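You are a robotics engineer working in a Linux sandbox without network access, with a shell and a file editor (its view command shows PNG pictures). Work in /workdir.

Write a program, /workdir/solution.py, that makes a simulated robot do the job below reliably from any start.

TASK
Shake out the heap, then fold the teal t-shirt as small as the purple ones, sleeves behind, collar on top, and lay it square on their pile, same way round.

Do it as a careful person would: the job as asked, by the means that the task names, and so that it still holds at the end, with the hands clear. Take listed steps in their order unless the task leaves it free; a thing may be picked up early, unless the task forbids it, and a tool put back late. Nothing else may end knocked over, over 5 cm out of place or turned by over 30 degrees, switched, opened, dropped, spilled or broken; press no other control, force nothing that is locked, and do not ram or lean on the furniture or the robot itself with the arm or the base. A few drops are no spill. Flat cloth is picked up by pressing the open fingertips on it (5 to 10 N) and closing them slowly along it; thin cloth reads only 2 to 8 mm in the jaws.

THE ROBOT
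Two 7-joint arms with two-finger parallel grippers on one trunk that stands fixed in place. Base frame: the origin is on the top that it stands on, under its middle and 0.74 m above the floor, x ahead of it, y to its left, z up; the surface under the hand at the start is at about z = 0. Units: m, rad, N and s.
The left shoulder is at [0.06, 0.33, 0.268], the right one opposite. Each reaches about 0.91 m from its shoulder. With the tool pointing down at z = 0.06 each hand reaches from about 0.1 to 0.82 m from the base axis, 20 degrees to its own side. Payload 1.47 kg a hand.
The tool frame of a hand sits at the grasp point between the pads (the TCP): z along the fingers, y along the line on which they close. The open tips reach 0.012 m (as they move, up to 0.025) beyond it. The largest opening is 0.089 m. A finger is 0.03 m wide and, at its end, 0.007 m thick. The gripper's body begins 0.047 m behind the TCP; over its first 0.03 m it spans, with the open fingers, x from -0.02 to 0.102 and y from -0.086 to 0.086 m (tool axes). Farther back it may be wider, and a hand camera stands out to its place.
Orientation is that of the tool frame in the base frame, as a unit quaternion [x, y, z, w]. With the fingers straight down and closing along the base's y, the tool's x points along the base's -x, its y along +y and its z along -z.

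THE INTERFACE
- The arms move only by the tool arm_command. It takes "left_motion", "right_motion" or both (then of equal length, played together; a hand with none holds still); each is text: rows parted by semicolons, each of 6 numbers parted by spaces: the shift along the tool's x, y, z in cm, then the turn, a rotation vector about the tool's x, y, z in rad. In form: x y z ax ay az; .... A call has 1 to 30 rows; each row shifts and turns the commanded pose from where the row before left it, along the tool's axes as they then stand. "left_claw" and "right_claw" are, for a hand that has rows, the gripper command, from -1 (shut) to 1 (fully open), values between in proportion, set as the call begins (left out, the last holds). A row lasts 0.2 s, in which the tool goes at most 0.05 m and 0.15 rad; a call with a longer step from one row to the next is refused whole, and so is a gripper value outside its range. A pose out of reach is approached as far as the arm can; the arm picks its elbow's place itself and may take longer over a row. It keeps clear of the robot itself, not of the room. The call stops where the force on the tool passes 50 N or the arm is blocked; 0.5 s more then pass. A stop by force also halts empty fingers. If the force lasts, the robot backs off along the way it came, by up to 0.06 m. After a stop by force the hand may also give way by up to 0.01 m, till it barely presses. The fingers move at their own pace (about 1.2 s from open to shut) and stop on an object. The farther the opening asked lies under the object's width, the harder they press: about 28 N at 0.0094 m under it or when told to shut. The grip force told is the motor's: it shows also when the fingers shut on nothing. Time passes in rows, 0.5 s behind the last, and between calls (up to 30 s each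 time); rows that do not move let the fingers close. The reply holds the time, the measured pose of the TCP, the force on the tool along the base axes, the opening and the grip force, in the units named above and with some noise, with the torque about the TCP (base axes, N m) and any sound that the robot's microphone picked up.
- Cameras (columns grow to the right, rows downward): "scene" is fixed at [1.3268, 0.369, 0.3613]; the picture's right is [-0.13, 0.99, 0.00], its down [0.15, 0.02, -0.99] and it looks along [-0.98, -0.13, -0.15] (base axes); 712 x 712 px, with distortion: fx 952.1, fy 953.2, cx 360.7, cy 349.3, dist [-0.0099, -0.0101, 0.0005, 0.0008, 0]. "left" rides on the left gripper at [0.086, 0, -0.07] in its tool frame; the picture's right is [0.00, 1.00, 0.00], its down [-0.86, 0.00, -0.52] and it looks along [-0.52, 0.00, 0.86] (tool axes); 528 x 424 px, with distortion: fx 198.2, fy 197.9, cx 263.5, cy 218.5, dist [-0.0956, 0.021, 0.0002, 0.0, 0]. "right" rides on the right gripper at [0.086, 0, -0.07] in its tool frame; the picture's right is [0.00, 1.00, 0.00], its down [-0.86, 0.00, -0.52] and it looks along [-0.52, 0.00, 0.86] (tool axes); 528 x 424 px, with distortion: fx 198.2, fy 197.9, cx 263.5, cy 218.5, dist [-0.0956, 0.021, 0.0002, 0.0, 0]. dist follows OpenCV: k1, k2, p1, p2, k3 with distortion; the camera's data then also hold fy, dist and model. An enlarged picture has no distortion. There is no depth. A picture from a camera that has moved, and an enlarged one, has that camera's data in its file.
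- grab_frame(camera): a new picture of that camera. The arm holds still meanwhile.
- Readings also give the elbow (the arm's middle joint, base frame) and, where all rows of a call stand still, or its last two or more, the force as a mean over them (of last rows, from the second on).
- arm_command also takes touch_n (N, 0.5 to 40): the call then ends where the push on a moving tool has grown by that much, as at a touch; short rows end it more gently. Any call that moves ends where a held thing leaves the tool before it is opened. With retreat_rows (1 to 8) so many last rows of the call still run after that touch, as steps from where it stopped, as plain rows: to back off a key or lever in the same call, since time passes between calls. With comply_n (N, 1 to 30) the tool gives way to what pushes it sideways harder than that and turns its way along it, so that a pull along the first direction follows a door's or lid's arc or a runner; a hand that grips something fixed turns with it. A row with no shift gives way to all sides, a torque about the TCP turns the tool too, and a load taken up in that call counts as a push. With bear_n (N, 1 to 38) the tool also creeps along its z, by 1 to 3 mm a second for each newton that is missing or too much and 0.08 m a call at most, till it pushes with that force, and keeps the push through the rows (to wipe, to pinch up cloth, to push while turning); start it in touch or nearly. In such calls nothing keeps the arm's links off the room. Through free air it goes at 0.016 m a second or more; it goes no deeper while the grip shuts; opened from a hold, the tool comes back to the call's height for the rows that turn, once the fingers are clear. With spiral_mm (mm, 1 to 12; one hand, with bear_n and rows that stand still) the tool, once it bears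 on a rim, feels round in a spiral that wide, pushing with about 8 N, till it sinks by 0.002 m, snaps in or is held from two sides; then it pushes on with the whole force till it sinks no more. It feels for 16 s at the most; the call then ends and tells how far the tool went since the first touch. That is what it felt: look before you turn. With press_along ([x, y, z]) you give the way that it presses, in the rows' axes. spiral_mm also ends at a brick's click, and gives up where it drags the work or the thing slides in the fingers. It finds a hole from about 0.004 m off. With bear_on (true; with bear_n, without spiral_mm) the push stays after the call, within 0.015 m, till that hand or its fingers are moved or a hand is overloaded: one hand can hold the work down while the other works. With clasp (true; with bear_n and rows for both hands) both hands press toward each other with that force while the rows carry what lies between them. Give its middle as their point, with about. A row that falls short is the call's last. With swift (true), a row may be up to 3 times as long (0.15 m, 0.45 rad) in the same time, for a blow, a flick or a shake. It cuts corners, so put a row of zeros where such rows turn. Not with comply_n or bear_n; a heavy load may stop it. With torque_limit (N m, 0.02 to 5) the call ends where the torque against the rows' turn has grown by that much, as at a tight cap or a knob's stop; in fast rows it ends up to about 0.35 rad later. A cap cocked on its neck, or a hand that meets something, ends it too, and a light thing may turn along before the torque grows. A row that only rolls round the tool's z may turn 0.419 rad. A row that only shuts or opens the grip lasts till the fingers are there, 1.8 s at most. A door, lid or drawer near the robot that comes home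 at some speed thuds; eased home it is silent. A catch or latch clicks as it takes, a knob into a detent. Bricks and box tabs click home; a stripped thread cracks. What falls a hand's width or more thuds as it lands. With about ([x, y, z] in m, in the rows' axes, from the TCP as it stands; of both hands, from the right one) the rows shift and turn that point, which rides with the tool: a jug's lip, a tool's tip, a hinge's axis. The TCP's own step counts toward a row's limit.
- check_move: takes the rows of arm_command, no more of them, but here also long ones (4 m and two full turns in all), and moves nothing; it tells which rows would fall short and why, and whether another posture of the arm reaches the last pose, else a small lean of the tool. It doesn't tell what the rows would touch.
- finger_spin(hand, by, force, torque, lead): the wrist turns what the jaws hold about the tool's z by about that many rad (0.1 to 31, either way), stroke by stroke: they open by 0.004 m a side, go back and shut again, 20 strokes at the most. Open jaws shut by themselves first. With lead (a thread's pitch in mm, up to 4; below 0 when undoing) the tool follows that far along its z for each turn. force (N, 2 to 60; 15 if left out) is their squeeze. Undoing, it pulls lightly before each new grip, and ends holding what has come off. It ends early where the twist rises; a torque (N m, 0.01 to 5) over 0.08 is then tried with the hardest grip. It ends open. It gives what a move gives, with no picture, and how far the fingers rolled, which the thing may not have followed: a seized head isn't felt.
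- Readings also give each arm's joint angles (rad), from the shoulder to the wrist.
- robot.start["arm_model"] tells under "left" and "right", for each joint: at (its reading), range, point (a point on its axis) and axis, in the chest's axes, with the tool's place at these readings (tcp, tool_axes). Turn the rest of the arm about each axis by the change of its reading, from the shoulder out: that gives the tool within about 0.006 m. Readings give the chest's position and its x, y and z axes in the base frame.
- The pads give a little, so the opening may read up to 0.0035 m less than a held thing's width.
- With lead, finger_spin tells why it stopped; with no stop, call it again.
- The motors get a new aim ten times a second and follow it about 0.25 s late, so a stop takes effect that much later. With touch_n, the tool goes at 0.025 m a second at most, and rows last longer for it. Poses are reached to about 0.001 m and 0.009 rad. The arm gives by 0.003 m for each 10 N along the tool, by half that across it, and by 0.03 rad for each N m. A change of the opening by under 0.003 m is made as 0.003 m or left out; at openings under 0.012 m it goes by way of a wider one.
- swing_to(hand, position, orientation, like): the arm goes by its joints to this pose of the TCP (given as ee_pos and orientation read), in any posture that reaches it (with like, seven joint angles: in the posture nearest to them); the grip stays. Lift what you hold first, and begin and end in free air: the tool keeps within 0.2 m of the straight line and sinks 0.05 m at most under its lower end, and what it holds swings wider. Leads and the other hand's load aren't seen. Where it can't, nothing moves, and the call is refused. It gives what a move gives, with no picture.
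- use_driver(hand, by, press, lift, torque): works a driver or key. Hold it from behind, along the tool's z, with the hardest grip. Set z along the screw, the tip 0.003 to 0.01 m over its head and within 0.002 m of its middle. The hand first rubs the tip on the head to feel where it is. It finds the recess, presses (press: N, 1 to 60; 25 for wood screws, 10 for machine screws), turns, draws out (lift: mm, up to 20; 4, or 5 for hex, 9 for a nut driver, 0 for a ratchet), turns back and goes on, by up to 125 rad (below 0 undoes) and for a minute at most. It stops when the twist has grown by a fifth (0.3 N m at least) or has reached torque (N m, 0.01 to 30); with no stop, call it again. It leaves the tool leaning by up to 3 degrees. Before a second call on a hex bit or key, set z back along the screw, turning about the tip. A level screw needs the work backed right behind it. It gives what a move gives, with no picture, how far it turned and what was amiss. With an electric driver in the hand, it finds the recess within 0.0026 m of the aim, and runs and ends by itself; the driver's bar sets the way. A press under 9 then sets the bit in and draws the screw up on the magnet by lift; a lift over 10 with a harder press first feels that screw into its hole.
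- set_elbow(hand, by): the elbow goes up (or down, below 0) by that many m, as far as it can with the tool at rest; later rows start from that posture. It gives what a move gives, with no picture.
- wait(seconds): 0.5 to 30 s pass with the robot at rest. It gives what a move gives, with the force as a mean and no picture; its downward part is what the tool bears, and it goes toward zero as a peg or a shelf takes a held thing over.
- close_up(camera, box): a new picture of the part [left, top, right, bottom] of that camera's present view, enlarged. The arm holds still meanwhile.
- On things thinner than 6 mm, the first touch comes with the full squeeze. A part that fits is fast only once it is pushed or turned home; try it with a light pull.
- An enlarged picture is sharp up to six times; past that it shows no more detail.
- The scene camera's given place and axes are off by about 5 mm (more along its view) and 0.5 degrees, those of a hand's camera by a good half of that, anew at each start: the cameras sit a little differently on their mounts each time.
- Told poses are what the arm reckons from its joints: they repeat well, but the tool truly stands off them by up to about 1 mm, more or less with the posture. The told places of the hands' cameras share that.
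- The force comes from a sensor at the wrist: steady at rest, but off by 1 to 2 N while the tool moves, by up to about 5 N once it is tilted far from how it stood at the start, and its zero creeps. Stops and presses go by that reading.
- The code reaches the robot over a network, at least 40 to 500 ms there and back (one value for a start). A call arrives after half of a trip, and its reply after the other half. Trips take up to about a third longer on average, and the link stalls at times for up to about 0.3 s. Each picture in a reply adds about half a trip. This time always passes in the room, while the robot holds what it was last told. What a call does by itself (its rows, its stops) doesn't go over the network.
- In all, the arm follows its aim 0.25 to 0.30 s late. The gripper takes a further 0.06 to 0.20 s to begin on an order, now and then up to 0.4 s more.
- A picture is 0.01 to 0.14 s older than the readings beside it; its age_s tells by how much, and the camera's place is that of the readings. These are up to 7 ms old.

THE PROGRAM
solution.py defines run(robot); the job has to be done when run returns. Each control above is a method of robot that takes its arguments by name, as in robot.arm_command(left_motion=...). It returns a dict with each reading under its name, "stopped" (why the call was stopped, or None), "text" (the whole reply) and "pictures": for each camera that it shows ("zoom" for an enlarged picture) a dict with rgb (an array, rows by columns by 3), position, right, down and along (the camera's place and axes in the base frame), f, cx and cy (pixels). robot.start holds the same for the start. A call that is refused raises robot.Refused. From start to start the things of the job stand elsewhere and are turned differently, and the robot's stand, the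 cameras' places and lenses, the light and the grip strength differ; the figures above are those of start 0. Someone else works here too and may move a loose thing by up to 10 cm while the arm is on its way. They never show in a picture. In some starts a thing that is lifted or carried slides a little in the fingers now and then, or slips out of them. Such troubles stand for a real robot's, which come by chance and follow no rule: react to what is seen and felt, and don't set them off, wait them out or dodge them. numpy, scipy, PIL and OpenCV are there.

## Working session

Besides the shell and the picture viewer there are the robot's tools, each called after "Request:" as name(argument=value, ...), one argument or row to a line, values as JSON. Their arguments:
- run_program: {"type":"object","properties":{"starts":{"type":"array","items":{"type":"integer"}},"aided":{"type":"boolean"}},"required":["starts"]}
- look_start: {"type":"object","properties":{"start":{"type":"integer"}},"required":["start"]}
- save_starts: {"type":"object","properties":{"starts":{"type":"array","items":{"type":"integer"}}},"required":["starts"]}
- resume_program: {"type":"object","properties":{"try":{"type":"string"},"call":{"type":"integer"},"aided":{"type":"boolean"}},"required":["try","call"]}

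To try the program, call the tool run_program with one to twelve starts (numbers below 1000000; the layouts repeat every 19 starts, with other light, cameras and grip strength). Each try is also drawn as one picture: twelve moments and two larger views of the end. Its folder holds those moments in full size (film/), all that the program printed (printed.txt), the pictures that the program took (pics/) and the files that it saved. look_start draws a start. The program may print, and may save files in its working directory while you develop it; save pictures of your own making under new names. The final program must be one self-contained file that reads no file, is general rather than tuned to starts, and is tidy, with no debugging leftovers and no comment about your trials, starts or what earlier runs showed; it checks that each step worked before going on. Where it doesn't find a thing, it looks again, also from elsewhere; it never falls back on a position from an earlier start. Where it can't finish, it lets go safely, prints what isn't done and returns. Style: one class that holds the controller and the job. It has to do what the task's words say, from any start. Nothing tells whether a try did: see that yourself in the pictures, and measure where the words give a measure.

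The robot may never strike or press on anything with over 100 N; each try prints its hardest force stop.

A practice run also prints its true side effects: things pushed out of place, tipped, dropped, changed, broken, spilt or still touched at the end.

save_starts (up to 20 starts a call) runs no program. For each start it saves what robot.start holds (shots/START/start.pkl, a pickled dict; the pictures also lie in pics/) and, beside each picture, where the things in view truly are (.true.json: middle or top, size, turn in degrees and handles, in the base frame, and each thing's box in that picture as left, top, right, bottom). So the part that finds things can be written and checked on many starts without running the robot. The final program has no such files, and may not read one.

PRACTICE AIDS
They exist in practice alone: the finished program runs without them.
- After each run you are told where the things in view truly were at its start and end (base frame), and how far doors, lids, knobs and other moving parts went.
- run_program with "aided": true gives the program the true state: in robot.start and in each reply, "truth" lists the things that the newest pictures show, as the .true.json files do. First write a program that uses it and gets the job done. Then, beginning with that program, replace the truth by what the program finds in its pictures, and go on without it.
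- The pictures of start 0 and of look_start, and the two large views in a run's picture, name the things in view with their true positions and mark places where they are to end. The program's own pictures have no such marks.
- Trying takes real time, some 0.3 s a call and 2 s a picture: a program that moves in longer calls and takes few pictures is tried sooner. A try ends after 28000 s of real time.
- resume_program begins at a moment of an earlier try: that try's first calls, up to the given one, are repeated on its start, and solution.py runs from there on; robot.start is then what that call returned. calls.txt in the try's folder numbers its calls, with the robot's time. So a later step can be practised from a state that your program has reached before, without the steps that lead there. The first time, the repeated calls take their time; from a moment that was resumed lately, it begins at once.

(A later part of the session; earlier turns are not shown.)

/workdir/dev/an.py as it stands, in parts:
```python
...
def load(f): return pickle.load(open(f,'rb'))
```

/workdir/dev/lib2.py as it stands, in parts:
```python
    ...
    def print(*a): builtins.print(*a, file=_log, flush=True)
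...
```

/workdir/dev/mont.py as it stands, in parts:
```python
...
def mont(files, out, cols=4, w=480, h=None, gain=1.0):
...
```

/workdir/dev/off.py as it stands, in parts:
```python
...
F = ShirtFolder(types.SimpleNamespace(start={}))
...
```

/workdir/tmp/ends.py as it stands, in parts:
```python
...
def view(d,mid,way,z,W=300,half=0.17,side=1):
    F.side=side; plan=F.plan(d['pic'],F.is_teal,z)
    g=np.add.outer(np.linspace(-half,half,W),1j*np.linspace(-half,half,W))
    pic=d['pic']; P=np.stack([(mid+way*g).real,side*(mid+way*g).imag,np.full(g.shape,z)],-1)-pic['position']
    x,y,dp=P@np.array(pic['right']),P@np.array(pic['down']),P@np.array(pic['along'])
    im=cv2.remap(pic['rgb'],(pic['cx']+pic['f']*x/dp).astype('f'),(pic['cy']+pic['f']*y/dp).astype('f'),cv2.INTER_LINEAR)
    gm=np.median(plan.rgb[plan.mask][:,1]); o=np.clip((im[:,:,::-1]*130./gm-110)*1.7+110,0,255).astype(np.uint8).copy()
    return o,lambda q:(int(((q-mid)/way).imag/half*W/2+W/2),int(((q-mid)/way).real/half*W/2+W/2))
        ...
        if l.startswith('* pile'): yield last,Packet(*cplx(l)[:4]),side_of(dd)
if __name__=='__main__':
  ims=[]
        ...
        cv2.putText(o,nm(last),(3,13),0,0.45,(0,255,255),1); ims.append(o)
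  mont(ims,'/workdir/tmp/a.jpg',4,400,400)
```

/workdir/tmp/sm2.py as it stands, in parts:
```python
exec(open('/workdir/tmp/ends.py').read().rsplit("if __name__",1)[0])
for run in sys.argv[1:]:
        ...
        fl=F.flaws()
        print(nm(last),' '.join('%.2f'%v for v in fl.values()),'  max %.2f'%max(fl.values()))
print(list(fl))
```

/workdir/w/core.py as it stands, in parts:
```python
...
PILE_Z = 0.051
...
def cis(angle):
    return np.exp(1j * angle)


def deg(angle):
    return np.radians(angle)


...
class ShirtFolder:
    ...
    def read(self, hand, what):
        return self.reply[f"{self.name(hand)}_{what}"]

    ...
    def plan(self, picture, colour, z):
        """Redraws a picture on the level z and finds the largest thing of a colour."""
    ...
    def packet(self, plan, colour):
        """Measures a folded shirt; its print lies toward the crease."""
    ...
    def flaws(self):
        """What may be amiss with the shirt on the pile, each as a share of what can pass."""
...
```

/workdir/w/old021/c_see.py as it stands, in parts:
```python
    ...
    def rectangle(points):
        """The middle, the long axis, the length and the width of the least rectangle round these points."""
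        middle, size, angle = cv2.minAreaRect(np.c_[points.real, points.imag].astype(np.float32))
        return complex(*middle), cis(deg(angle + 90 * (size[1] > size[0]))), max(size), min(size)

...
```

Request:
run_program(
  starts=[302,285,286,287,288,289,290,291,293,294,295,296],
)

```text
start 302: the program ran to its end; ended at 687 s after 374 calls; force stops 0; side effects: none; picture: runs/040_start302/film.png
truly, at the start (base frame, m): teal painting t-shirt middle [0.171, -0.199, 0.032], its own corners (two of the hem, then the upper outer ends) [[0.186, -0.161, 0.001], [0.188, -0.213, 0.001], [0.18, -0.315, 0.003], [0.109, -0.16, 0.001]], the middle of its top edge [0.174, -0.234, 0.05], 19% lying open; folded purple t-shirt middle [0.209, 0.077, 0.04], turned -87.0 degrees; yellow duster middle [0.368, -0.724, 0.02], its own corners [[0.425, -0.693, 0.001], [0.464, -0.77, 0.001], [0.372, -0.698, 0.047], [0.31, -0.65, 0.001]], 21% lying open; folded purple t-shirt middle [0.22, 0.083, 0.019], turned -89.0 degrees; t-shirt board middle [0.214, 0.082, 0.005], turned -88.0 degrees
truly, at the end (base frame, m): teal painting t-shirt middle [0.217, 0.087, 0.066], its own corners (two of the hem, then the upper outer ends) [[0.27, 0.117, 0.059], [0.268, 0.077, 0.064], [0.276, 0.121, 0.081], [0.253, 0.159, 0.069]], the middle of its top edge [0.328, 0.088, 0.039], 27% lying open; yellow duster middle [0.368, -0.724, 0.02], its own corners [[0.425, -0.693, 0.001], [0.464, -0.77, 0.001], [0.372, -0.698, 0.047], [0.31, -0.65, 0.001]], 21% lying open; folded purple t-shirt middle [0.209, 0.077, 0.04], turned -87.0 degrees; folded purple t-shirt middle [0.22, 0.083, 0.019], turned -89.0 degrees; t-shirt board middle [0.214, 0.082, 0.005],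 turned -88.0 degrees

start 285: the program ran to its end; ended at 425 s after 199 calls; force stops 0; side effects: none; picture: runs/040_start285/film.png
truly, at the start (base frame, m): teal painting t-shirt middle [0.326, 0.416, 0.032], its own corners (two of the hem, then the upper outer ends) [[0.259, 0.417, 0.002], [0.313, 0.42, 0.001], [0.369, 0.322, 0.001], [0.268, 0.497, 0.001]], the middle of its top edge [0.421, 0.394, 0.002], 21% lying open; folded purple t-shirt middle [0.32, 0.047, 0.04], turned 95.0 degrees; folded purple t-shirt middle [0.308, 0.04, 0.019], turned 92.0 degrees; t-shirt board middle [0.315, 0.042, 0.005], turned 93.0 degrees
truly, at the end (base frame, m): teal painting t-shirt middle [0.328, 0.058, 0.064], its own corners (two of the hem, then the upper outer ends) [[0.263, 0.056, 0.057], [0.258, 0.075, 0.06], [0.299, 0.125, 0.064], [0.291, 0.09, 0.075]], the middle of its top edge [0.205, 0.057, 0.052], 29% lying open; folded purple t-shirt middle [0.32, 0.047, 0.04], turned 95.0 degrees; folded purple t-shirt middle [0.308, 0.04, 0.019], turned 92.0 degrees; t-shirt board middle [0.315, 0.042, 0.005], turned 93.0 degrees; yellow duster middle [0.132, 0.924, 0.02], its own corners [[0.075, 0.893, 0.001], [0.036, 0.97, 0.001], [0.129, 0.898, 0.047], [0.19, 0.85, 0.001]], 21% lying open

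start 286: the program ran to its end; ended at 509 s after 266 calls; force stops 0; side effects: none; picture: runs/040_start286/film.png
truly, at the start (base frame, m): teal painting t-shirt middle [0.329, 0.399, 0.032], its own corners (two of the hem, then the upper outer ends) [[0.314, 0.361, 0.001], [0.312, 0.413, 0.001], [0.32, 0.515, 0.003], [0.391, 0.36, 0.001]], the middle of its top edge [0.326, 0.434, 0.05], 19% lying open; folded purple t-shirt middle [0.316, -0.002, 0.04], turned 99.0 degrees; folded purple t-shirt middle [0.304, -0.013, 0.019], turned 97.0 degrees; t-shirt board middle [0.311, -0.007, 0.005], turned 98.0 degrees
truly, at the end (base frame, m): teal painting t-shirt middle [0.319, 0.006, 0.064], its own corners (two of the hem, then the upper outer ends) [[0.218, -0.035, 0.06], [0.224, 0.013, 0.058], [0.252, 0.091, 0.066], [0.306, 0.02, 0.062]], the middle of its top edge [0.211, -0.032, 0.061], 28% lying open; folded purple t-shirt middle [0.316, -0.002, 0.04], turned 99.0 degrees; folded purple t-shirt middle [0.304, -0.013, 0.019], turned 97.0 degrees; t-shirt board middle [0.311, -0.007, 0.005], turned 98.0 degrees; yellow duster middle [0.132, 0.924, 0.02], its own corners [[0.075, 0.893, 0.001], [0.036, 0.97, 0.001], [0.129, 0.898, 0.047], [0.19, 0.85, 0.001]], 21% lying open

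start 287: the program ran to its end; ended at 1810 s after 993 calls; force stops 0; side effects: none; picture: runs/040_start287/film.png
truly, at the start (base frame, m): teal painting t-shirt middle [0.324, 0.404, 0.032], its own corners (two of the hem, then the upper outer ends) [[0.391, 0.403, 0.002], [0.337, 0.4, 0.001], [0.281, 0.498, 0.001], [0.382, 0.323, 0.001]], the middle of its top edge [0.229, 0.426, 0.002], 20% lying open; folded purple t-shirt middle [0.353, 0.086, 0.04], turned 100.0 degrees; folded purple t-shirt middle [0.342, 0.074, 0.019], turned 98.0 degrees; t-shirt board middle [0.349, 0.081, 0.005], turned 99.0 degrees
truly, at the end (base frame, m): teal painting t-shirt middle [0.365, 0.086, 0.064], its own corners (two of the hem, then the upper outer ends) [[0.268, 0.075, 0.06], [0.29, 0.128, 0.058], [0.266, 0.127, 0.052], [0.419, 0.092, 0.056]], the middle of its top edge [0.248, 0.039, 0.052], 30% lying open; folded purple t-shirt middle [0.355, 0.084, 0.04], turned 98.0 degrees; folded purple t-shirt middle [0.342, 0.074, 0.019], turned 97.0 degrees; yellow duster middle [0.132, 0.924, 0.02], its own corners [[0.075, 0.893, 0.001], [0.036, 0.97, 0.001], [0.129, 0.898, 0.046], [0.196, 0.853, 0.001]], 21% lying open; t-shirt board middle [0.349, 0.081, 0.005], turned 99.0 degrees
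Not done: the teal t-shirt is not smooth and has its collar off the middle.

start 288: the program ran to its end; ended at 577 s after 290 calls; force stops 0; side effects: none; picture: runs/040_start288/film.png
truly, at the start (base frame, m): teal painting t-shirt middle [0.324, 0.404, 0.032], its own corners (two of the hem, then the upper outer ends) [[0.391, 0.403, 0.002], [0.337, 0.4, 0.001], [0.282, 0.498, 0.001], [0.382, 0.323, 0.001]], the middle of its top edge [0.229, 0.426, 0.002], 20% lying open; folded purple t-shirt middle [0.305, 0.047, 0.04], turned 87.0 degrees; folded purple t-shirt middle [0.295, 0.046, 0.019], turned 85.0 degrees; t-shirt board middle [0.299, 0.042, 0.005], turned 86.0 degrees
truly, at the end (base frame, m): teal painting t-shirt middle [0.307, 0.052, 0.065], its own corners (two of the hem, then the upper outer ends) [[0.241, 0.052, 0.07], [0.259, 0.076, 0.061], [0.227, 0.06, 0.056], [0.294, 0.072, 0.067]], the middle of its top edge [0.183, 0.038, 0.04], 30% lying open; folded purple t-shirt middle [0.305, 0.047, 0.04], turned 87.0 degrees; folded purple t-shirt middle [0.295, 0.046, 0.019], turned 85.0 degrees; t-shirt board middle [0.299, 0.042, 0.005], turned 86.0 degrees; yellow duster middle [0.132, 0.924, 0.02], its own corners [[0.075, 0.893, 0.001], [0.036, 0.97, 0.001], [0.129, 0.898, 0.047], [0.19, 0.85, 0.001]], 21% lying open

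start 289: the program ran to its end; ended at 988 s after 465 calls; force stops 0; side effects: none; picture: runs/040_start289/film.png
truly, at the start (base frame, m): teal painting t-shirt middle [0.329, 0.399, 0.032], its own corners (two of the hem, then the upper outer ends) [[0.314, 0.361, 0.001], [0.312, 0.413, 0.001], [0.32, 0.515, 0.003], [0.391, 0.36, 0.001]], the middle of its top edge [0.326, 0.434, 0.05], 19% lying open; folded purple t-shirt middle [0.342, 0.052, 0.04], turned 110.0 degrees; folded purple t-shirt middle [0.334, 0.043, 0.019], turned 108.0 degrees; t-shirt board middle [0.339, 0.046, 0.005], turned 109.0 degrees
truly, at the end (base frame, m): teal painting t-shirt middle [0.347, 0.057, 0.064], its own corners (two of the hem, then the upper outer ends) [[0.261, 0.028, 0.057], [0.283, 0.058, 0.058], [0.28, 0.083, 0.06], [0.372, 0.068, 0.057]], the middle of its top edge [0.241, 0.0, 0.051], 30% lying open; folded purple t-shirt middle [0.343, 0.052, 0.04], turned 110.0 degrees; folded purple t-shirt middle [0.334, 0.043, 0.019], turned 108.0 degrees; t-shirt board middle [0.339, 0.046, 0.005], turned 109.0 degrees; yellow duster middle [0.132, 0.924, 0.02], its own corners [[0.075, 0.893, 0.001], [0.036, 0.97, 0.001], [0.129, 0.898, 0.047], [0.19, 0.85, 0.001]], 21% lying open

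start 290: the program ran to its end; ended at 587 s after 306 calls; force stops 0; side effects: none; picture: runs/040_start290/film.png
truly, at the start (base frame, m): teal painting t-shirt middle [0.321, 0.421, 0.032], its own corners (two of the hem, then the upper outer ends) [[0.336, 0.459, 0.001], [0.338, 0.407, 0.001], [0.33, 0.305, 0.003], [0.259, 0.46, 0.001]], the middle of its top edge [0.324, 0.386, 0.05], 20% lying open; folded purple t-shirt middle [0.314, 0.029, 0.04], turned 68.0 degrees; folded purple t-shirt middle [0.305, 0.024, 0.019], turned 65.0 degrees; t-shirt board middle [0.308, 0.026, 0.005], turned 67.0 degrees
truly, at the end (base frame, m): teal painting t-shirt middle [0.318, 0.027, 0.067], its own corners (two of the hem, then the upper outer ends) [[0.232, 0.05, 0.059], [0.253, 0.075, 0.061], [0.34, 0.028, 0.062], [0.318, 0.051, 0.083]], the middle of its top edge [0.207, 0.072, 0.05], 27% lying open; folded purple t-shirt middle [0.314, 0.029, 0.04], turned 68.0 degrees; folded purple t-shirt middle [0.305, 0.024, 0.019], turned 65.0 degrees; t-shirt board middle [0.308, 0.026, 0.005], turned 67.0 degrees; yellow duster middle [0.132, 0.924, 0.02], its own corners [[0.075, 0.893, 0.001], [0.036, 0.97, 0.001], [0.129, 0.898, 0.047], [0.19, 0.85, 0.001]], 21% lying open

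start 291: the program ran to its end; ended at 373 s after 210 calls; force stops 0; side effects: none; picture: runs/040_start291/film.png
truly, at the start (base frame, m): teal painting t-shirt middle [0.329, 0.399, 0.032], its own corners (two of the hem, then the upper outer ends) [[0.314, 0.361, 0.001], [0.312, 0.413, 0.001], [0.32, 0.515, 0.003], [0.391, 0.36, 0.001]], the middle of its top edge [0.326, 0.434, 0.05], 19% lying open; folded purple t-shirt middle [0.363, 0.068, 0.04], turned 73.0 degrees; folded purple t-shirt middle [0.354, 0.067, 0.019], turned 71.0 degrees; t-shirt board middle [0.357, 0.065, 0.005], turned 72.0 degrees
truly, at the end (base frame, m): teal painting t-shirt middle [0.374, 0.073, 0.064], its own corners (two of the hem, then the upper outer ends) [[0.276, 0.083, 0.057], [0.31, 0.138, 0.06], [0.412, 0.103, 0.065], [0.346, 0.106, 0.072]], the middle of its top edge [0.267, 0.12, 0.052], 29% lying open; folded purple t-shirt middle [0.363, 0.068, 0.04], turned 73.0 degrees; folded purple t-shirt middle [0.354, 0.067, 0.019], turned 71.0 degrees; t-shirt board middle [0.357, 0.065, 0.005], turned 72.0 degrees; yellow duster middle [0.132, 0.924, 0.02], its own corners [[0.075, 0.893, 0.001], [0.036, 0.97, 0.001], [0.129, 0.898, 0.047], [0.19, 0.85, 0.001]], 21% lying open

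start 293: the program ran to its end; ended at 732 s after 350 calls; force stops 0; side effects: none; picture: runs/040_start293/film.png
truly, at the start (base frame, m): teal painting t-shirt middle [0.329, 0.399, 0.032], its own corners (two of the hem, then the upper outer ends) [[0.314, 0.361, 0.001], [0.312, 0.413, 0.001], [0.32, 0.515, 0.003], [0.391, 0.36, 0.001]], the middle of its top edge [0.326, 0.434, 0.05], 19% lying open; folded purple t-shirt middle [0.34, 0.01, 0.04], turned 96.0 degrees; folded purple t-shirt middle [0.329, 0.001, 0.019], turned 94.0 degrees; t-shirt board middle [0.336, 0.005, 0.005], turned 95.0 degrees
truly, at the end (base frame, m): teal painting t-shirt middle [0.342, 0.013, 0.066], its own corners (two of the hem, then the upper outer ends) [[0.265, -0.028, 0.058], [0.272, 0.034, 0.059], [0.295, 0.063, 0.06], [0.332, 0.033, 0.067]], the middle of its top edge [0.222, -0.008, 0.05], 27% lying open; folded purple t-shirt middle [0.341, 0.01, 0.04], turned 96.0 degrees; folded purple t-shirt middle [0.329, 0.001, 0.019], turned 94.0 degrees; t-shirt board middle [0.336, 0.005, 0.005], turned 95.0 degrees; yellow duster middle [0.132, 0.924, 0.02], its own corners [[0.075, 0.893, 0.001], [0.036, 0.97, 0.001], [0.128, 0.898, 0.047], [0.19, 0.85, 0.001]], 21% lying open

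start 294: the program ran to its end; ended at 562 s after 292 calls; force stops 0; side effects: none; picture: runs/040_start294/film.png
truly, at the start (base frame, m): teal painting t-shirt middle [0.321, 0.421, 0.032], its own corners (two of the hem, then the upper outer ends) [[0.336, 0.459, 0.001], [0.338, 0.407, 0.001], [0.33, 0.305, 0.003], [0.259, 0.46, 0.001]], the middle of its top edge [0.324, 0.386, 0.05], 20% lying open; folded purple t-shirt middle [0.351, 0.041, 0.04], turned 104.0 degrees; folded purple t-shirt middle [0.341, 0.028, 0.019], turned 101.0 degrees; t-shirt board middle [0.347, 0.035, 0.005], turned 103.0 degrees
truly, at the end (base frame, m): teal painting t-shirt middle [0.359, 0.043, 0.065], its own corners (two of the hem, then the upper outer ends) [[0.261, 0.009, 0.057], [0.265, 0.04, 0.06], [0.32, 0.096, 0.06], [0.384, 0.057, 0.056]], the middle of its top edge [0.25, 0.01, 0.054], 28% lying open; folded purple t-shirt middle [0.351, 0.041, 0.04], turned 104.0 degrees; folded purple t-shirt middle [0.341, 0.028, 0.019], turned 101.0 degrees; t-shirt board middle [0.347, 0.035, 0.005], turned 103.0 degrees

start 295: the program ran to its end; ended at 1672 s after 919 calls; force stops 0; side effects: none; picture: runs/040_start295/film.png
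truly, at the start (base frame, m): teal painting t-shirt middle [0.326, 0.416, 0.032], its own corners (two of the hem, then the upper outer ends) [[0.259, 0.417, 0.002], [0.313, 0.42, 0.001], [0.369, 0.322, 0.001], [0.268, 0.497, 0.001]], the middle of its top edge [0.421, 0.394, 0.002], 21% lying open; folded purple t-shirt middle [0.291, 0.004, 0.04], turned 63.0 degrees; folded purple t-shirt middle [0.282, 0.0, 0.019], turned 61.0 degrees; t-shirt board middle [0.284, 0.002, 0.005], turned 62.0 degrees
truly, at the end (base frame, m): teal painting t-shirt middle [0.304, 0.0, 0.066], its own corners (two of the hem, then the upper outer ends) [[0.21, 0.039, 0.052], [0.263, 0.031, 0.068], [0.229, 0.012, 0.065], [0.29, 0.028, 0.078]], the middle of its top edge [0.198, 0.055, 0.052], 27% lying open; folded purple t-shirt middle [0.291, 0.004, 0.04], turned 63.0 degrees; folded purple t-shirt middle [0.282, 0.0, 0.019], turned 61.0 degrees; t-shirt board middle [0.284, 0.002, 0.005], turned 62.0 degrees; yellow duster middle [0.132, 0.924, 0.02], its own corners [[0.075, 0.893, 0.001], [0.036, 0.97, 0.001], [0.128, 0.898, 0.047], [0.19, 0.85, 0.001]], 21% lying open

start 296: the program ran to its end; ended at 807 s after 406 calls; force stops 0; side effects: none; picture: runs/040_start296/film.png
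truly, at the start (base frame, m): teal painting t-shirt middle [0.329, 0.399, 0.032], its own corners (two of the hem, then the upper outer ends) [[0.314, 0.361, 0.001], [0.312, 0.413, 0.001], [0.32, 0.515, 0.003], [0.391, 0.36, 0.001]], the middle of its top edge [0.326, 0.434, 0.05], 19% lying open; folded purple t-shirt middle [0.329, 0.006, 0.04], turned 97.0 degrees; folded purple t-shirt middle [0.317, -0.003, 0.019], turned 94.0 degrees; t-shirt board middle [0.324, 0.001, 0.005], turned 95.0 degrees
truly, at the end (base frame, m): teal painting t-shirt middle [0.345, 0.005, 0.066], its own corners (two of the hem, then the upper outer ends) [[0.248, -0.033, 0.068], [0.248, 0.017, 0.064], [0.274, 0.007, 0.064], [0.375, 0.015, 0.055]], the middle of its top edge [0.234, -0.008, 0.063], 28% lying open; folded purple t-shirt middle [0.329, 0.006, 0.04], turned 97.0 degrees; folded purple t-shirt middle [0.317, -0.003, 0.019], turned 94.0 degrees; t-shirt board middle [0.324, 0.001, 0.005], turned 95.0 degrees; yellow duster middle [0.132, 0.924, 0.02], its own corners [[0.075, 0.893, 0.001], [0.036, 0.97, 0.001], [0.129, 0.898, 0.047], [0.19, 0.85, 0.001]], 21% lying open
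```

```bash
cd /workdir; cp solution.py w/final040.py; for s in 302 285 286 287 288 289 290 291 293 294 295 296; do echo $s $(ls runs/040_start$s/pics | grep -c zoom.png) $(ls runs/040_start$s/pics | grep zoom.png | tail -1); done; ls runs/040_start285 runs/040_start285/film; head -5 runs/040_start285/calls.txt | cut -c1-250; cat runs/040_start285/pics/$(ls runs/040_start285/pics | grep zoom.json | tail -1); cat dev/off.py | head -30
```

```text
302 27 423_zoom.png
285 16 238_zoom.png
286 19 309_zoom.png
287 67 997_zoom.png
288 21 334_zoom.png
289 34 520_zoom.png
290 23 352_zoom.png
291 15 248_zoom.png
293 23 399_zoom.png
294 21 337_zoom.png
295 62 985_zoom.png
296 28 458_zoom.png
runs/040_start285:
calls.txt
film
film.png
pics
printed.txt
solution.py

runs/040_start285/film:
00_0s.png
01_28s.png
02_48s.png
03_75s.png
04_99s.png
05_127s.png
06_151s.png
07_190s.png
08_237s.png
09_299s.png
10_352s.png
11_425s.png
1 3.6 s swing_to
2 7.4 s swing_to
3 7.8 s close_up
4 10.0 s swing_to
5 11.6 s swing_to
{"position": [0.3602, 0.1031, 0.4254], "right": [0.8236, -0.5671, -0.0033], "down": [-0.5351, -0.7791, 0.3267], "along": [-0.1878, -0.2673, -0.9451], "f": 240.3, "cx": 262.0, "cy": 297.3, "age_s": 0.03}import pickle, glob, re, sys, types
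exec(open('/workdir/w/core.py').read())
np.set_printoptions(precision=3, suppress=True, linewidth=170)
F = ShirtFolder(types.SimpleNamespace(start={}))
def ld(f): return pickle.load(open(f,'rb'))
def teal_truth(d): return [o for o in d['truth'] or [] if 'teal' in o['name']][0]
def after(run, key, nth=1):
    """pictures that come nth after a log line that starts with key"""
    for d in sorted(glob.glob('/workdir/runs/%s_start*' % run), key=lambda s:int(s.split('start')[1])):
        c=None
        for l in open(d+'/log.txt'):
            if re.match(key,l): c=0
            m=re.search(r'PIC (v_\d+)',l)
            if m and c is not None:
                c+=1
                if c==nth: yield d+'/'+m[1]+'.pkl'; c=None
def nm(f): return f.split('runs/')[1].replace('start','s').replace('.pkl','')
```

```bash
cd /workdir; cat > tmp/fin.py <<'E'
exec(open('/workdir/tmp/ends.py').read().rsplit("if __name__",1)[0])
import json
def lp(f):
    d=json.load(open(f[:-4]+'.json')); d={k:(np.array(v) if isinstance(v,list) else v) for k,v in d.items()}
    d['rgb']=cv2.imread(f)[:,:,::-1].copy(); return d
TRUE={302:(.209,.077,-87),285:(.32,.047,95),286:(.316,-.002,99),287:(.355,.084,98),288:(.305,.047,87),289:(.343,.052,110),290:(.314,.029,68),291:(.363,.068,73),293:(.341,.01,96),294:(.351,.041,104),295:(.291,.004,63),296:(.329,.006,97)}
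def side_s(s): return -1 if s%19==17 else 1
def zooms(run,s): return sorted(glob.glob('runs/%s_start%d/pics/*_zoom.png'%(run,s)),key=lambda f:int(f.split('/')[-1].split('_')[0]))
if __name__=='__main__':
  ims=[]
  for s,(x,y,a) in TRUE.items():
    side=side_s(s); F.side=side
    mid=complex(x,side*y); way=cis(deg(a-90)); way=complex(way.real,side*way.imag)
    fs=zooms('040',s)
    # last pile picture
    for f in fs[::-1]:
        pic=lp(f)
        if abs(pic['position'][2]-0.425)<0.03:
            pl=F.plan(pic,F.is_purple,PILE_Z-0.008); pt=F.plan(pic,F.is_teal,PILE_Z+0.016)
            if np.count_nonzero(abs(pt.points-mid)<0.08)<100 and len(pl.points)>5000: break
    p=F.packet(pl,F.is_purple); F.pile=p._replace(middle=p.middle-0.004*p.way,size=p.size+0.016+0.012j)
    pic=lp(fs[-1]); plan=F.plan(pic,F.is_teal,PILE_Z+0.016); F.look_on_pile=lambda: plan
    fl=F.flaws()
    loc=(plan.points-mid)/way
    over=[loc.real.max()-.1145,-loc.real.min()-.1145,loc.imag.max()-.0945,-loc.imag.min()-.0945]
    print(s,' '.join('%.2f'%v for v in fl.values()),' max %.2f'%max(fl.values()),'over(true) mm',np.round(np.array(over)*1e3),'pile err',np.round((F.pile.middle-mid)/way*1e3),'%.1f'%np.degrees(np.angle(F.pile.way/way)))
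    o,px=view({'pic':pic},mid,way,0.06,400,side=side)
    cv2.rectangle(o,px(mid-way*(0.1145+0.0945j)),px(mid+way*(0.1145+0.0945j)),(255,255,255),1)
    cv2.putText(o,str(s),(3,15),0,0.55,(0,255,255),1); ims.append(o)
  print(list(fl))
  mont(ims,'/workdir/tmp/a.jpg',4,400,400)
E
python3 tmp/fin.py
```

```text
302 0.00 0.76 0.41 0.74 0.59 0.54 0.62 0.28  max 0.76 over(true) mm [-17.  11.  -1.  -7.] pile err (-2+5j) 1.7
285 0.00 0.42 0.15 0.65 0.66 0.50 0.49 0.01  max 0.66 over(true) mm [ 1. -3.  9. -7.] pile err 0j -0.1
286 0.00 0.51 0.51 0.83 0.82 0.91 0.12 0.56  max 0.91 over(true) mm [-13.   4.  13.  -2.] pile err (-5+3j) 0.7
287 0.00 0.79 1.09 0.90 1.03 1.49 0.73 1.68  max 1.68 over(true) mm [-13.   7.  18.   5.] pile err (-9+2j) 0.1
288 0.00 0.29 0.32 0.66 0.58 0.69 0.66 0.75  max 0.75 over(true) mm [-5.  6.  4.  5.] pile err 1j 0.5
289 0.00 0.22 0.25 0.77 0.82 0.52 0.26 0.87  max 0.87 over(true) mm [-3.  2.  1.  6.] pile err -2j -0.0
290 0.00 0.63 0.46 0.93 0.86 0.58 0.12 0.45  max 0.93 over(true) mm [-15.  10. -13.   4.] pile err (-3-3j) -0.2
291 0.00 0.70 0.91 0.87 0.67 0.83 0.44 0.58  max 0.91 over(true) mm [-0. -3. 14.  9.] pile err (-4-2j) 0.5
293 0.00 0.52 0.36 0.95 0.83 0.81 0.37 0.67  max 0.95 over(true) mm [-10.  11.  -8.  -1.] pile err (-2+1j) 0.2
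294 0.00 0.43 0.82 0.68 0.75 0.62 0.37 0.06  max 0.82 over(true) mm [-11.  -9.  -7.   8.] pile err (-1-1j) 0.0
295 0.00 0.36 0.04 0.92 0.80 1.14 0.47 0.34  max 1.14 over(true) mm [ 5. -3.  2.  0.] pile err (-3-1j) -0.1
296 0.00 0.69 0.73 0.66 0.86 0.60 0.82 0.11  max 0.86 over(true) mm [ -3. -14.  -1.  16.] pile err (-0-1j) -0.9
['lies on a pile that has shifted', "lies off the pile's edges", "is not of the pile's size", 'has cloth sticking out', 'is not square', 'is not smooth', 'does not lie like the others', 'has its collar off the middle']
```

View /workdir/tmp/a.jpg

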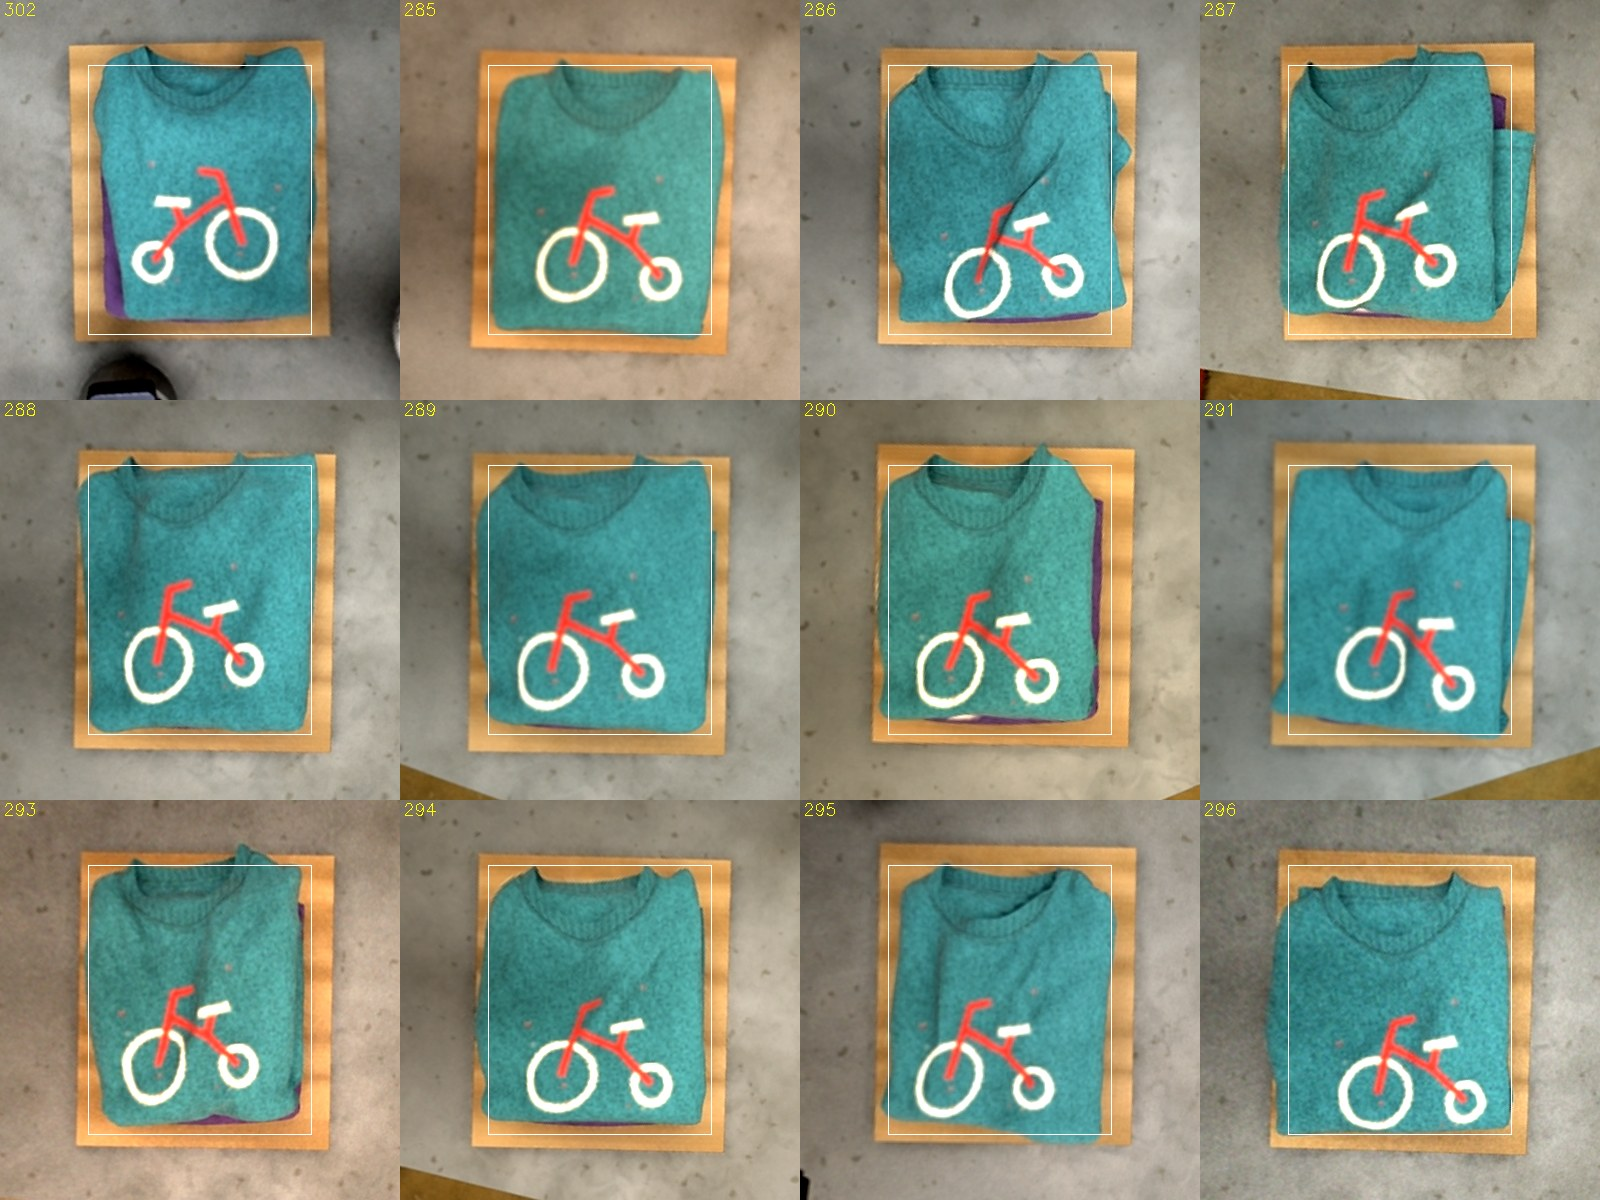

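```bash
cd /workdir; ls runs | tail -20 | tr '\n' ' '; ls -la --time-style=full-iso runs/040_start*/calls.txt runs/040_start*/pics/000_scene.png | cut -c30-140; cat > tmp/fseq.py <<'E'
exec(open('/workdir/tmp/fin.py').read().rsplit("if __name__",1)[0])
s=int(sys.argv[1]); F.side=side_s(s)
T={int(l.split()[0]):float(l.split()[1]) for l in open('runs/040_start%d/calls.txt'%s)}
cu=[float(l.split()[1]) for l in open('runs/040_start%d/calls.txt'%s) if 'close_up' in l]
ims=[]
for f,t in zip(zooms('040',s),cu):
    plan=F.plan(lp(f),F.is_teal,0.006)
    o=plan.rgb[150:470,230:720][:,:,::-1]; o=np.clip(o*(110./max(np.median(o[o.sum(2)>0]),1)),0,255).astype(np.uint8)
    o=cv2.resize(o,(225,147),interpolation=cv2.INTER_AREA)
    cv2.putText(o,'%s %ds'%(f.split('/')[-1][:3],t),(3,12),0,0.4,(0,255,255),1); ims.append(o)
mont(ims,'/workdir/tmp/a.jpg',8,225,147)
E
python3 tmp/fseq.py 287; cat runs/040_start*/calls.txt | cut -d' ' -f4- | sort | uniq -c
```

```text
036_start59 036_start62 036_start63 036_start65 036_start66 036_start68 036_start70 036_start71 040_start285 040_start286 040_start287 040_start288 040_start289 040_start290 040_start291 040_start293 040_start294 040_start295 040_start296 040_start302 31 1970-01-01 00:00:00.000000000 +0000 runs/040_start285/calls.txt
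88 1970-01-01 00:00:00.000000000 +0000 runs/040_start285/pics/000_scene.png
80 1970-01-01 00:00:00.000000000 +0000 runs/040_start286/calls.txt
66 1970-01-01 00:00:00.000000000 +0000 runs/040_start286/pics/000_scene.png
09 1970-01-01 00:00:00.000000000 +0000 runs/040_start287/calls.txt
39 1970-01-01 00:00:00.000000000 +0000 runs/040_start287/pics/000_scene.png
34 1970-01-01 00:00:00.000000000 +0000 runs/040_start288/calls.txt
46 1970-01-01 00:00:00.000000000 +0000 runs/040_start288/pics/000_scene.png
91 1970-01-01 00:00:00.000000000 +0000 runs/040_start289/calls.txt
75 1970-01-01 00:00:00.000000000 +0000 runs/040_start289/pics/000_scene.png
09 1970-01-01 00:00:00.000000000 +0000 runs/040_start290/calls.txt
81 1970-01-01 00:00:00.000000000 +0000 runs/040_start290/pics/000_scene.png
88 1970-01-01 00:00:00.000000000 +0000 runs/040_start291/calls.txt
14 1970-01-01 00:00:00.000000000 +0000 runs/040_start291/pics/000_scene.png
33 1970-01-01 00:00:00.000000000 +0000 runs/040_start293/calls.txt
06 1970-01-01 00:00:00.000000000 +0000 runs/040_start293/pics/000_scene.png
85 1970-01-01 00:00:00.000000000 +0000 runs/040_start294/calls.txt
52 1970-01-01 00:00:00.000000000 +0000 runs/040_start294/pics/000_scene.png
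02 1970-01-01 00:00:00.000000000 +0000 runs/040_start295/calls.txt
13 1970-01-01 00:00:00.000000000 +0000 runs/040_start295/pics/000_scene.png
35 1970-01-01 00:00:00.000000000 +0000 runs/040_start296/calls.txt
95 1970-01-01 00:00:00.000000000 +0000 runs/040_start296/pics/000_scene.png
88 1970-01-01 00:00:00.000000000 +0000 runs/040_start302/calls.txt
67 1970-01-01 00:00:00.000000000 +0000 runs/040_start302/pics/000_scene.png
   3616 arm_command
    356 close_up
   1098 swing_to
```

View /workdir/tmp/a.jpg

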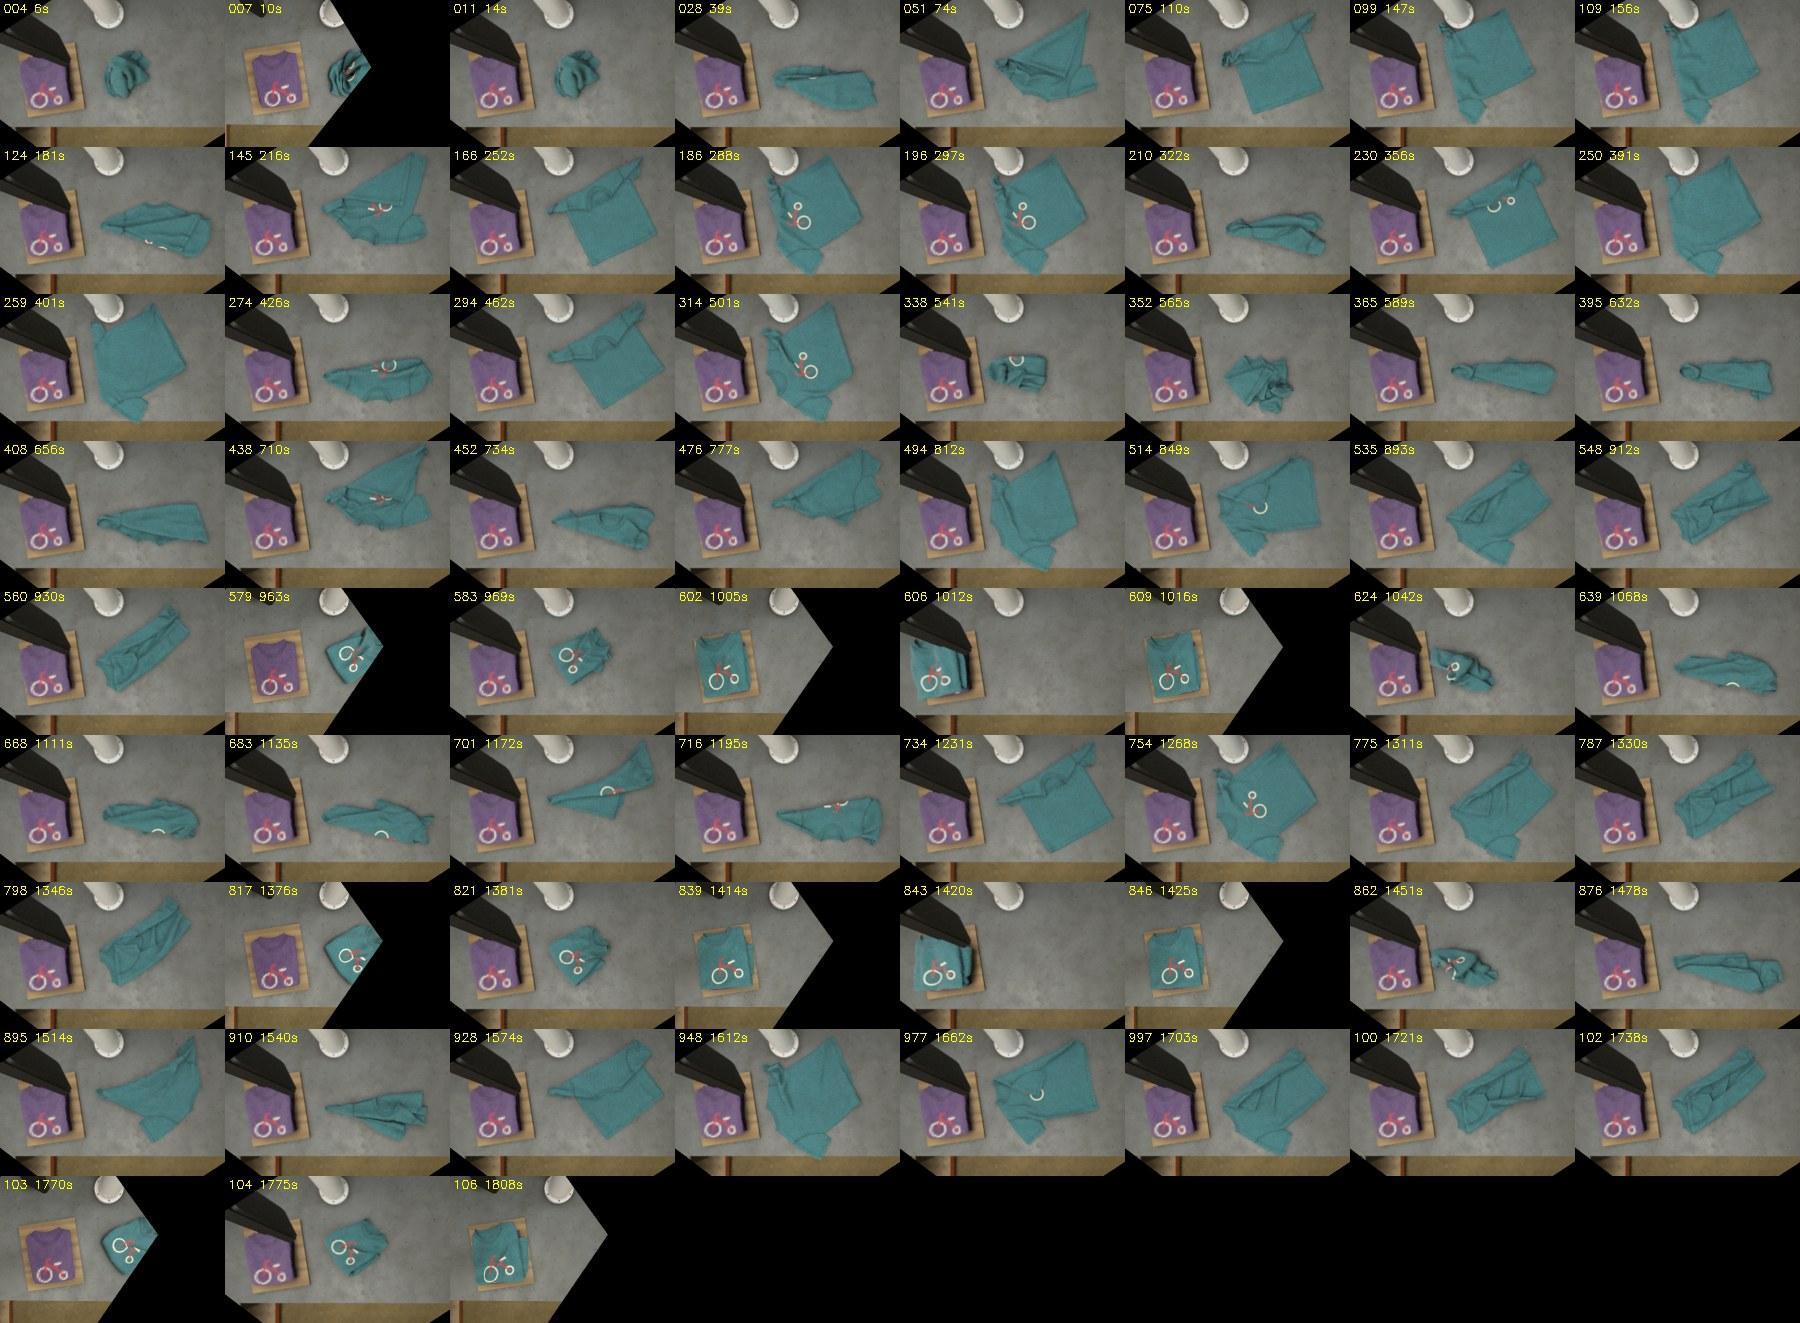

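```bash
cd /workdir; python3 tmp/fseq.py 295; cp tmp/a.jpg tmp/b.jpg; cat > tmp/fpl.py <<'E'
exec(open('/workdir/tmp/fin.py').read().rsplit("if __name__",1)[0])
ims=[]
for s,(x,y,a) in TRUE.items():
    side=side_s(s); F.side=side
    mid=complex(x,side*y); way=cis(deg(a-90)); way=complex(way.real,side*way.imag)
    cu=[float(l.split()[1]) for l in open('runs/040_start%d/calls.txt'%s) if 'close_up' in l]
    fresh=False
    for f,t in zip(zooms('040',s),cu):
        pic=lp(f)
        if abs(pic['position'][2]-0.425)>0.03: continue
        pl=F.plan(pic,F.is_purple,PILE_Z-0.008); plan=F.plan(pic,F.is_teal,PILE_Z+0.016)
        if np.count_nonzero(abs(plan.points-mid)<0.08)<100:
            if len(pl.points)>5000:
                p=F.packet(pl,F.is_purple); F.pile=p._replace(middle=p.middle-0.004*p.way,size=p.size+0.016+0.012j); fresh=True
            continue
        if not fresh: continue
        fresh=False
        F.look_on_pile=lambda: plan
        fl=F.flaws(); lee=0.92+0.25*min(t/1500,1)**2
        print(s,'%4d'%t,' '.join('%.2f'%v for v in fl.values()),' max %.2f lee %.2f'%(max(fl.values()),lee),'OK' if max(fl.values())<=lee else 'redo')
        if max(fl.values())>lee:
            o,px=view({'pic':pic},mid,way,0.06,300,side=side)
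            cv2.rectangle(o,px(mid-way*(0.1145+0.0945j)),px(mid+way*(0.1145+0.0945j)),(255,255,255),1)
            cv2.putText(o,'%d %ds'%(s,t),(3,15),0,0.55,(0,255,255),1); ims.append(o)
mont(ims,'/workdir/tmp/a.jpg',5,300,300)
E
python3 tmp/fpl.py
```

```text
302  685 0.00 0.76 0.41 0.74 0.59 0.54 0.62 0.28  max 0.76 lee 0.97 OK
285  421 0.00 0.42 0.15 0.65 0.66 0.50 0.49 0.01  max 0.66 lee 0.94 OK
286  506 0.00 0.51 0.51 0.83 0.82 0.91 0.12 0.56  max 0.91 lee 0.95 OK
287 1005 0.00 0.25 0.04 0.69 0.57 1.14 0.49 1.15  max 1.15 lee 1.03 redo
287 1414 0.00 0.85 1.19 0.89 1.03 1.25 0.59 1.16  max 1.25 lee 1.14 redo
287 1808 0.00 0.79 1.09 0.90 1.03 1.49 0.73 1.68  max 1.68 lee 1.17 redo
288  574 0.00 0.29 0.32 0.66 0.58 0.69 0.66 0.75  max 0.75 lee 0.96 OK
289  550 0.00 0.51 0.66 0.88 1.09 0.61 0.44 0.28  max 1.09 lee 0.95 redo
289  985 0.00 0.22 0.25 0.77 0.82 0.52 0.26 0.87  max 0.87 lee 1.03 OK
290  584 0.00 0.63 0.46 0.93 0.86 0.58 0.12 0.45  max 0.93 lee 0.96 OK
291  370 0.00 0.70 0.91 0.87 0.67 0.83 0.44 0.58  max 0.91 lee 0.94 OK
293  729 0.00 0.52 0.36 0.95 0.83 0.81 0.37 0.67  max 0.95 lee 0.98 OK
294  560 0.00 0.43 0.82 0.68 0.75 0.62 0.37 0.06  max 0.82 lee 0.95 OK
295  253 0.00 0.29 0.50 0.95 0.90 0.58 0.63 1.02  max 1.02 lee 0.93 redo
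295 1670 0.00 0.36 0.04 0.92 0.80 1.14 0.47 0.34  max 1.14 lee 1.17 OK
296  805 0.00 0.69 0.73 0.66 0.86 0.60 0.82 0.11  max 0.86 lee 0.99 OK
```

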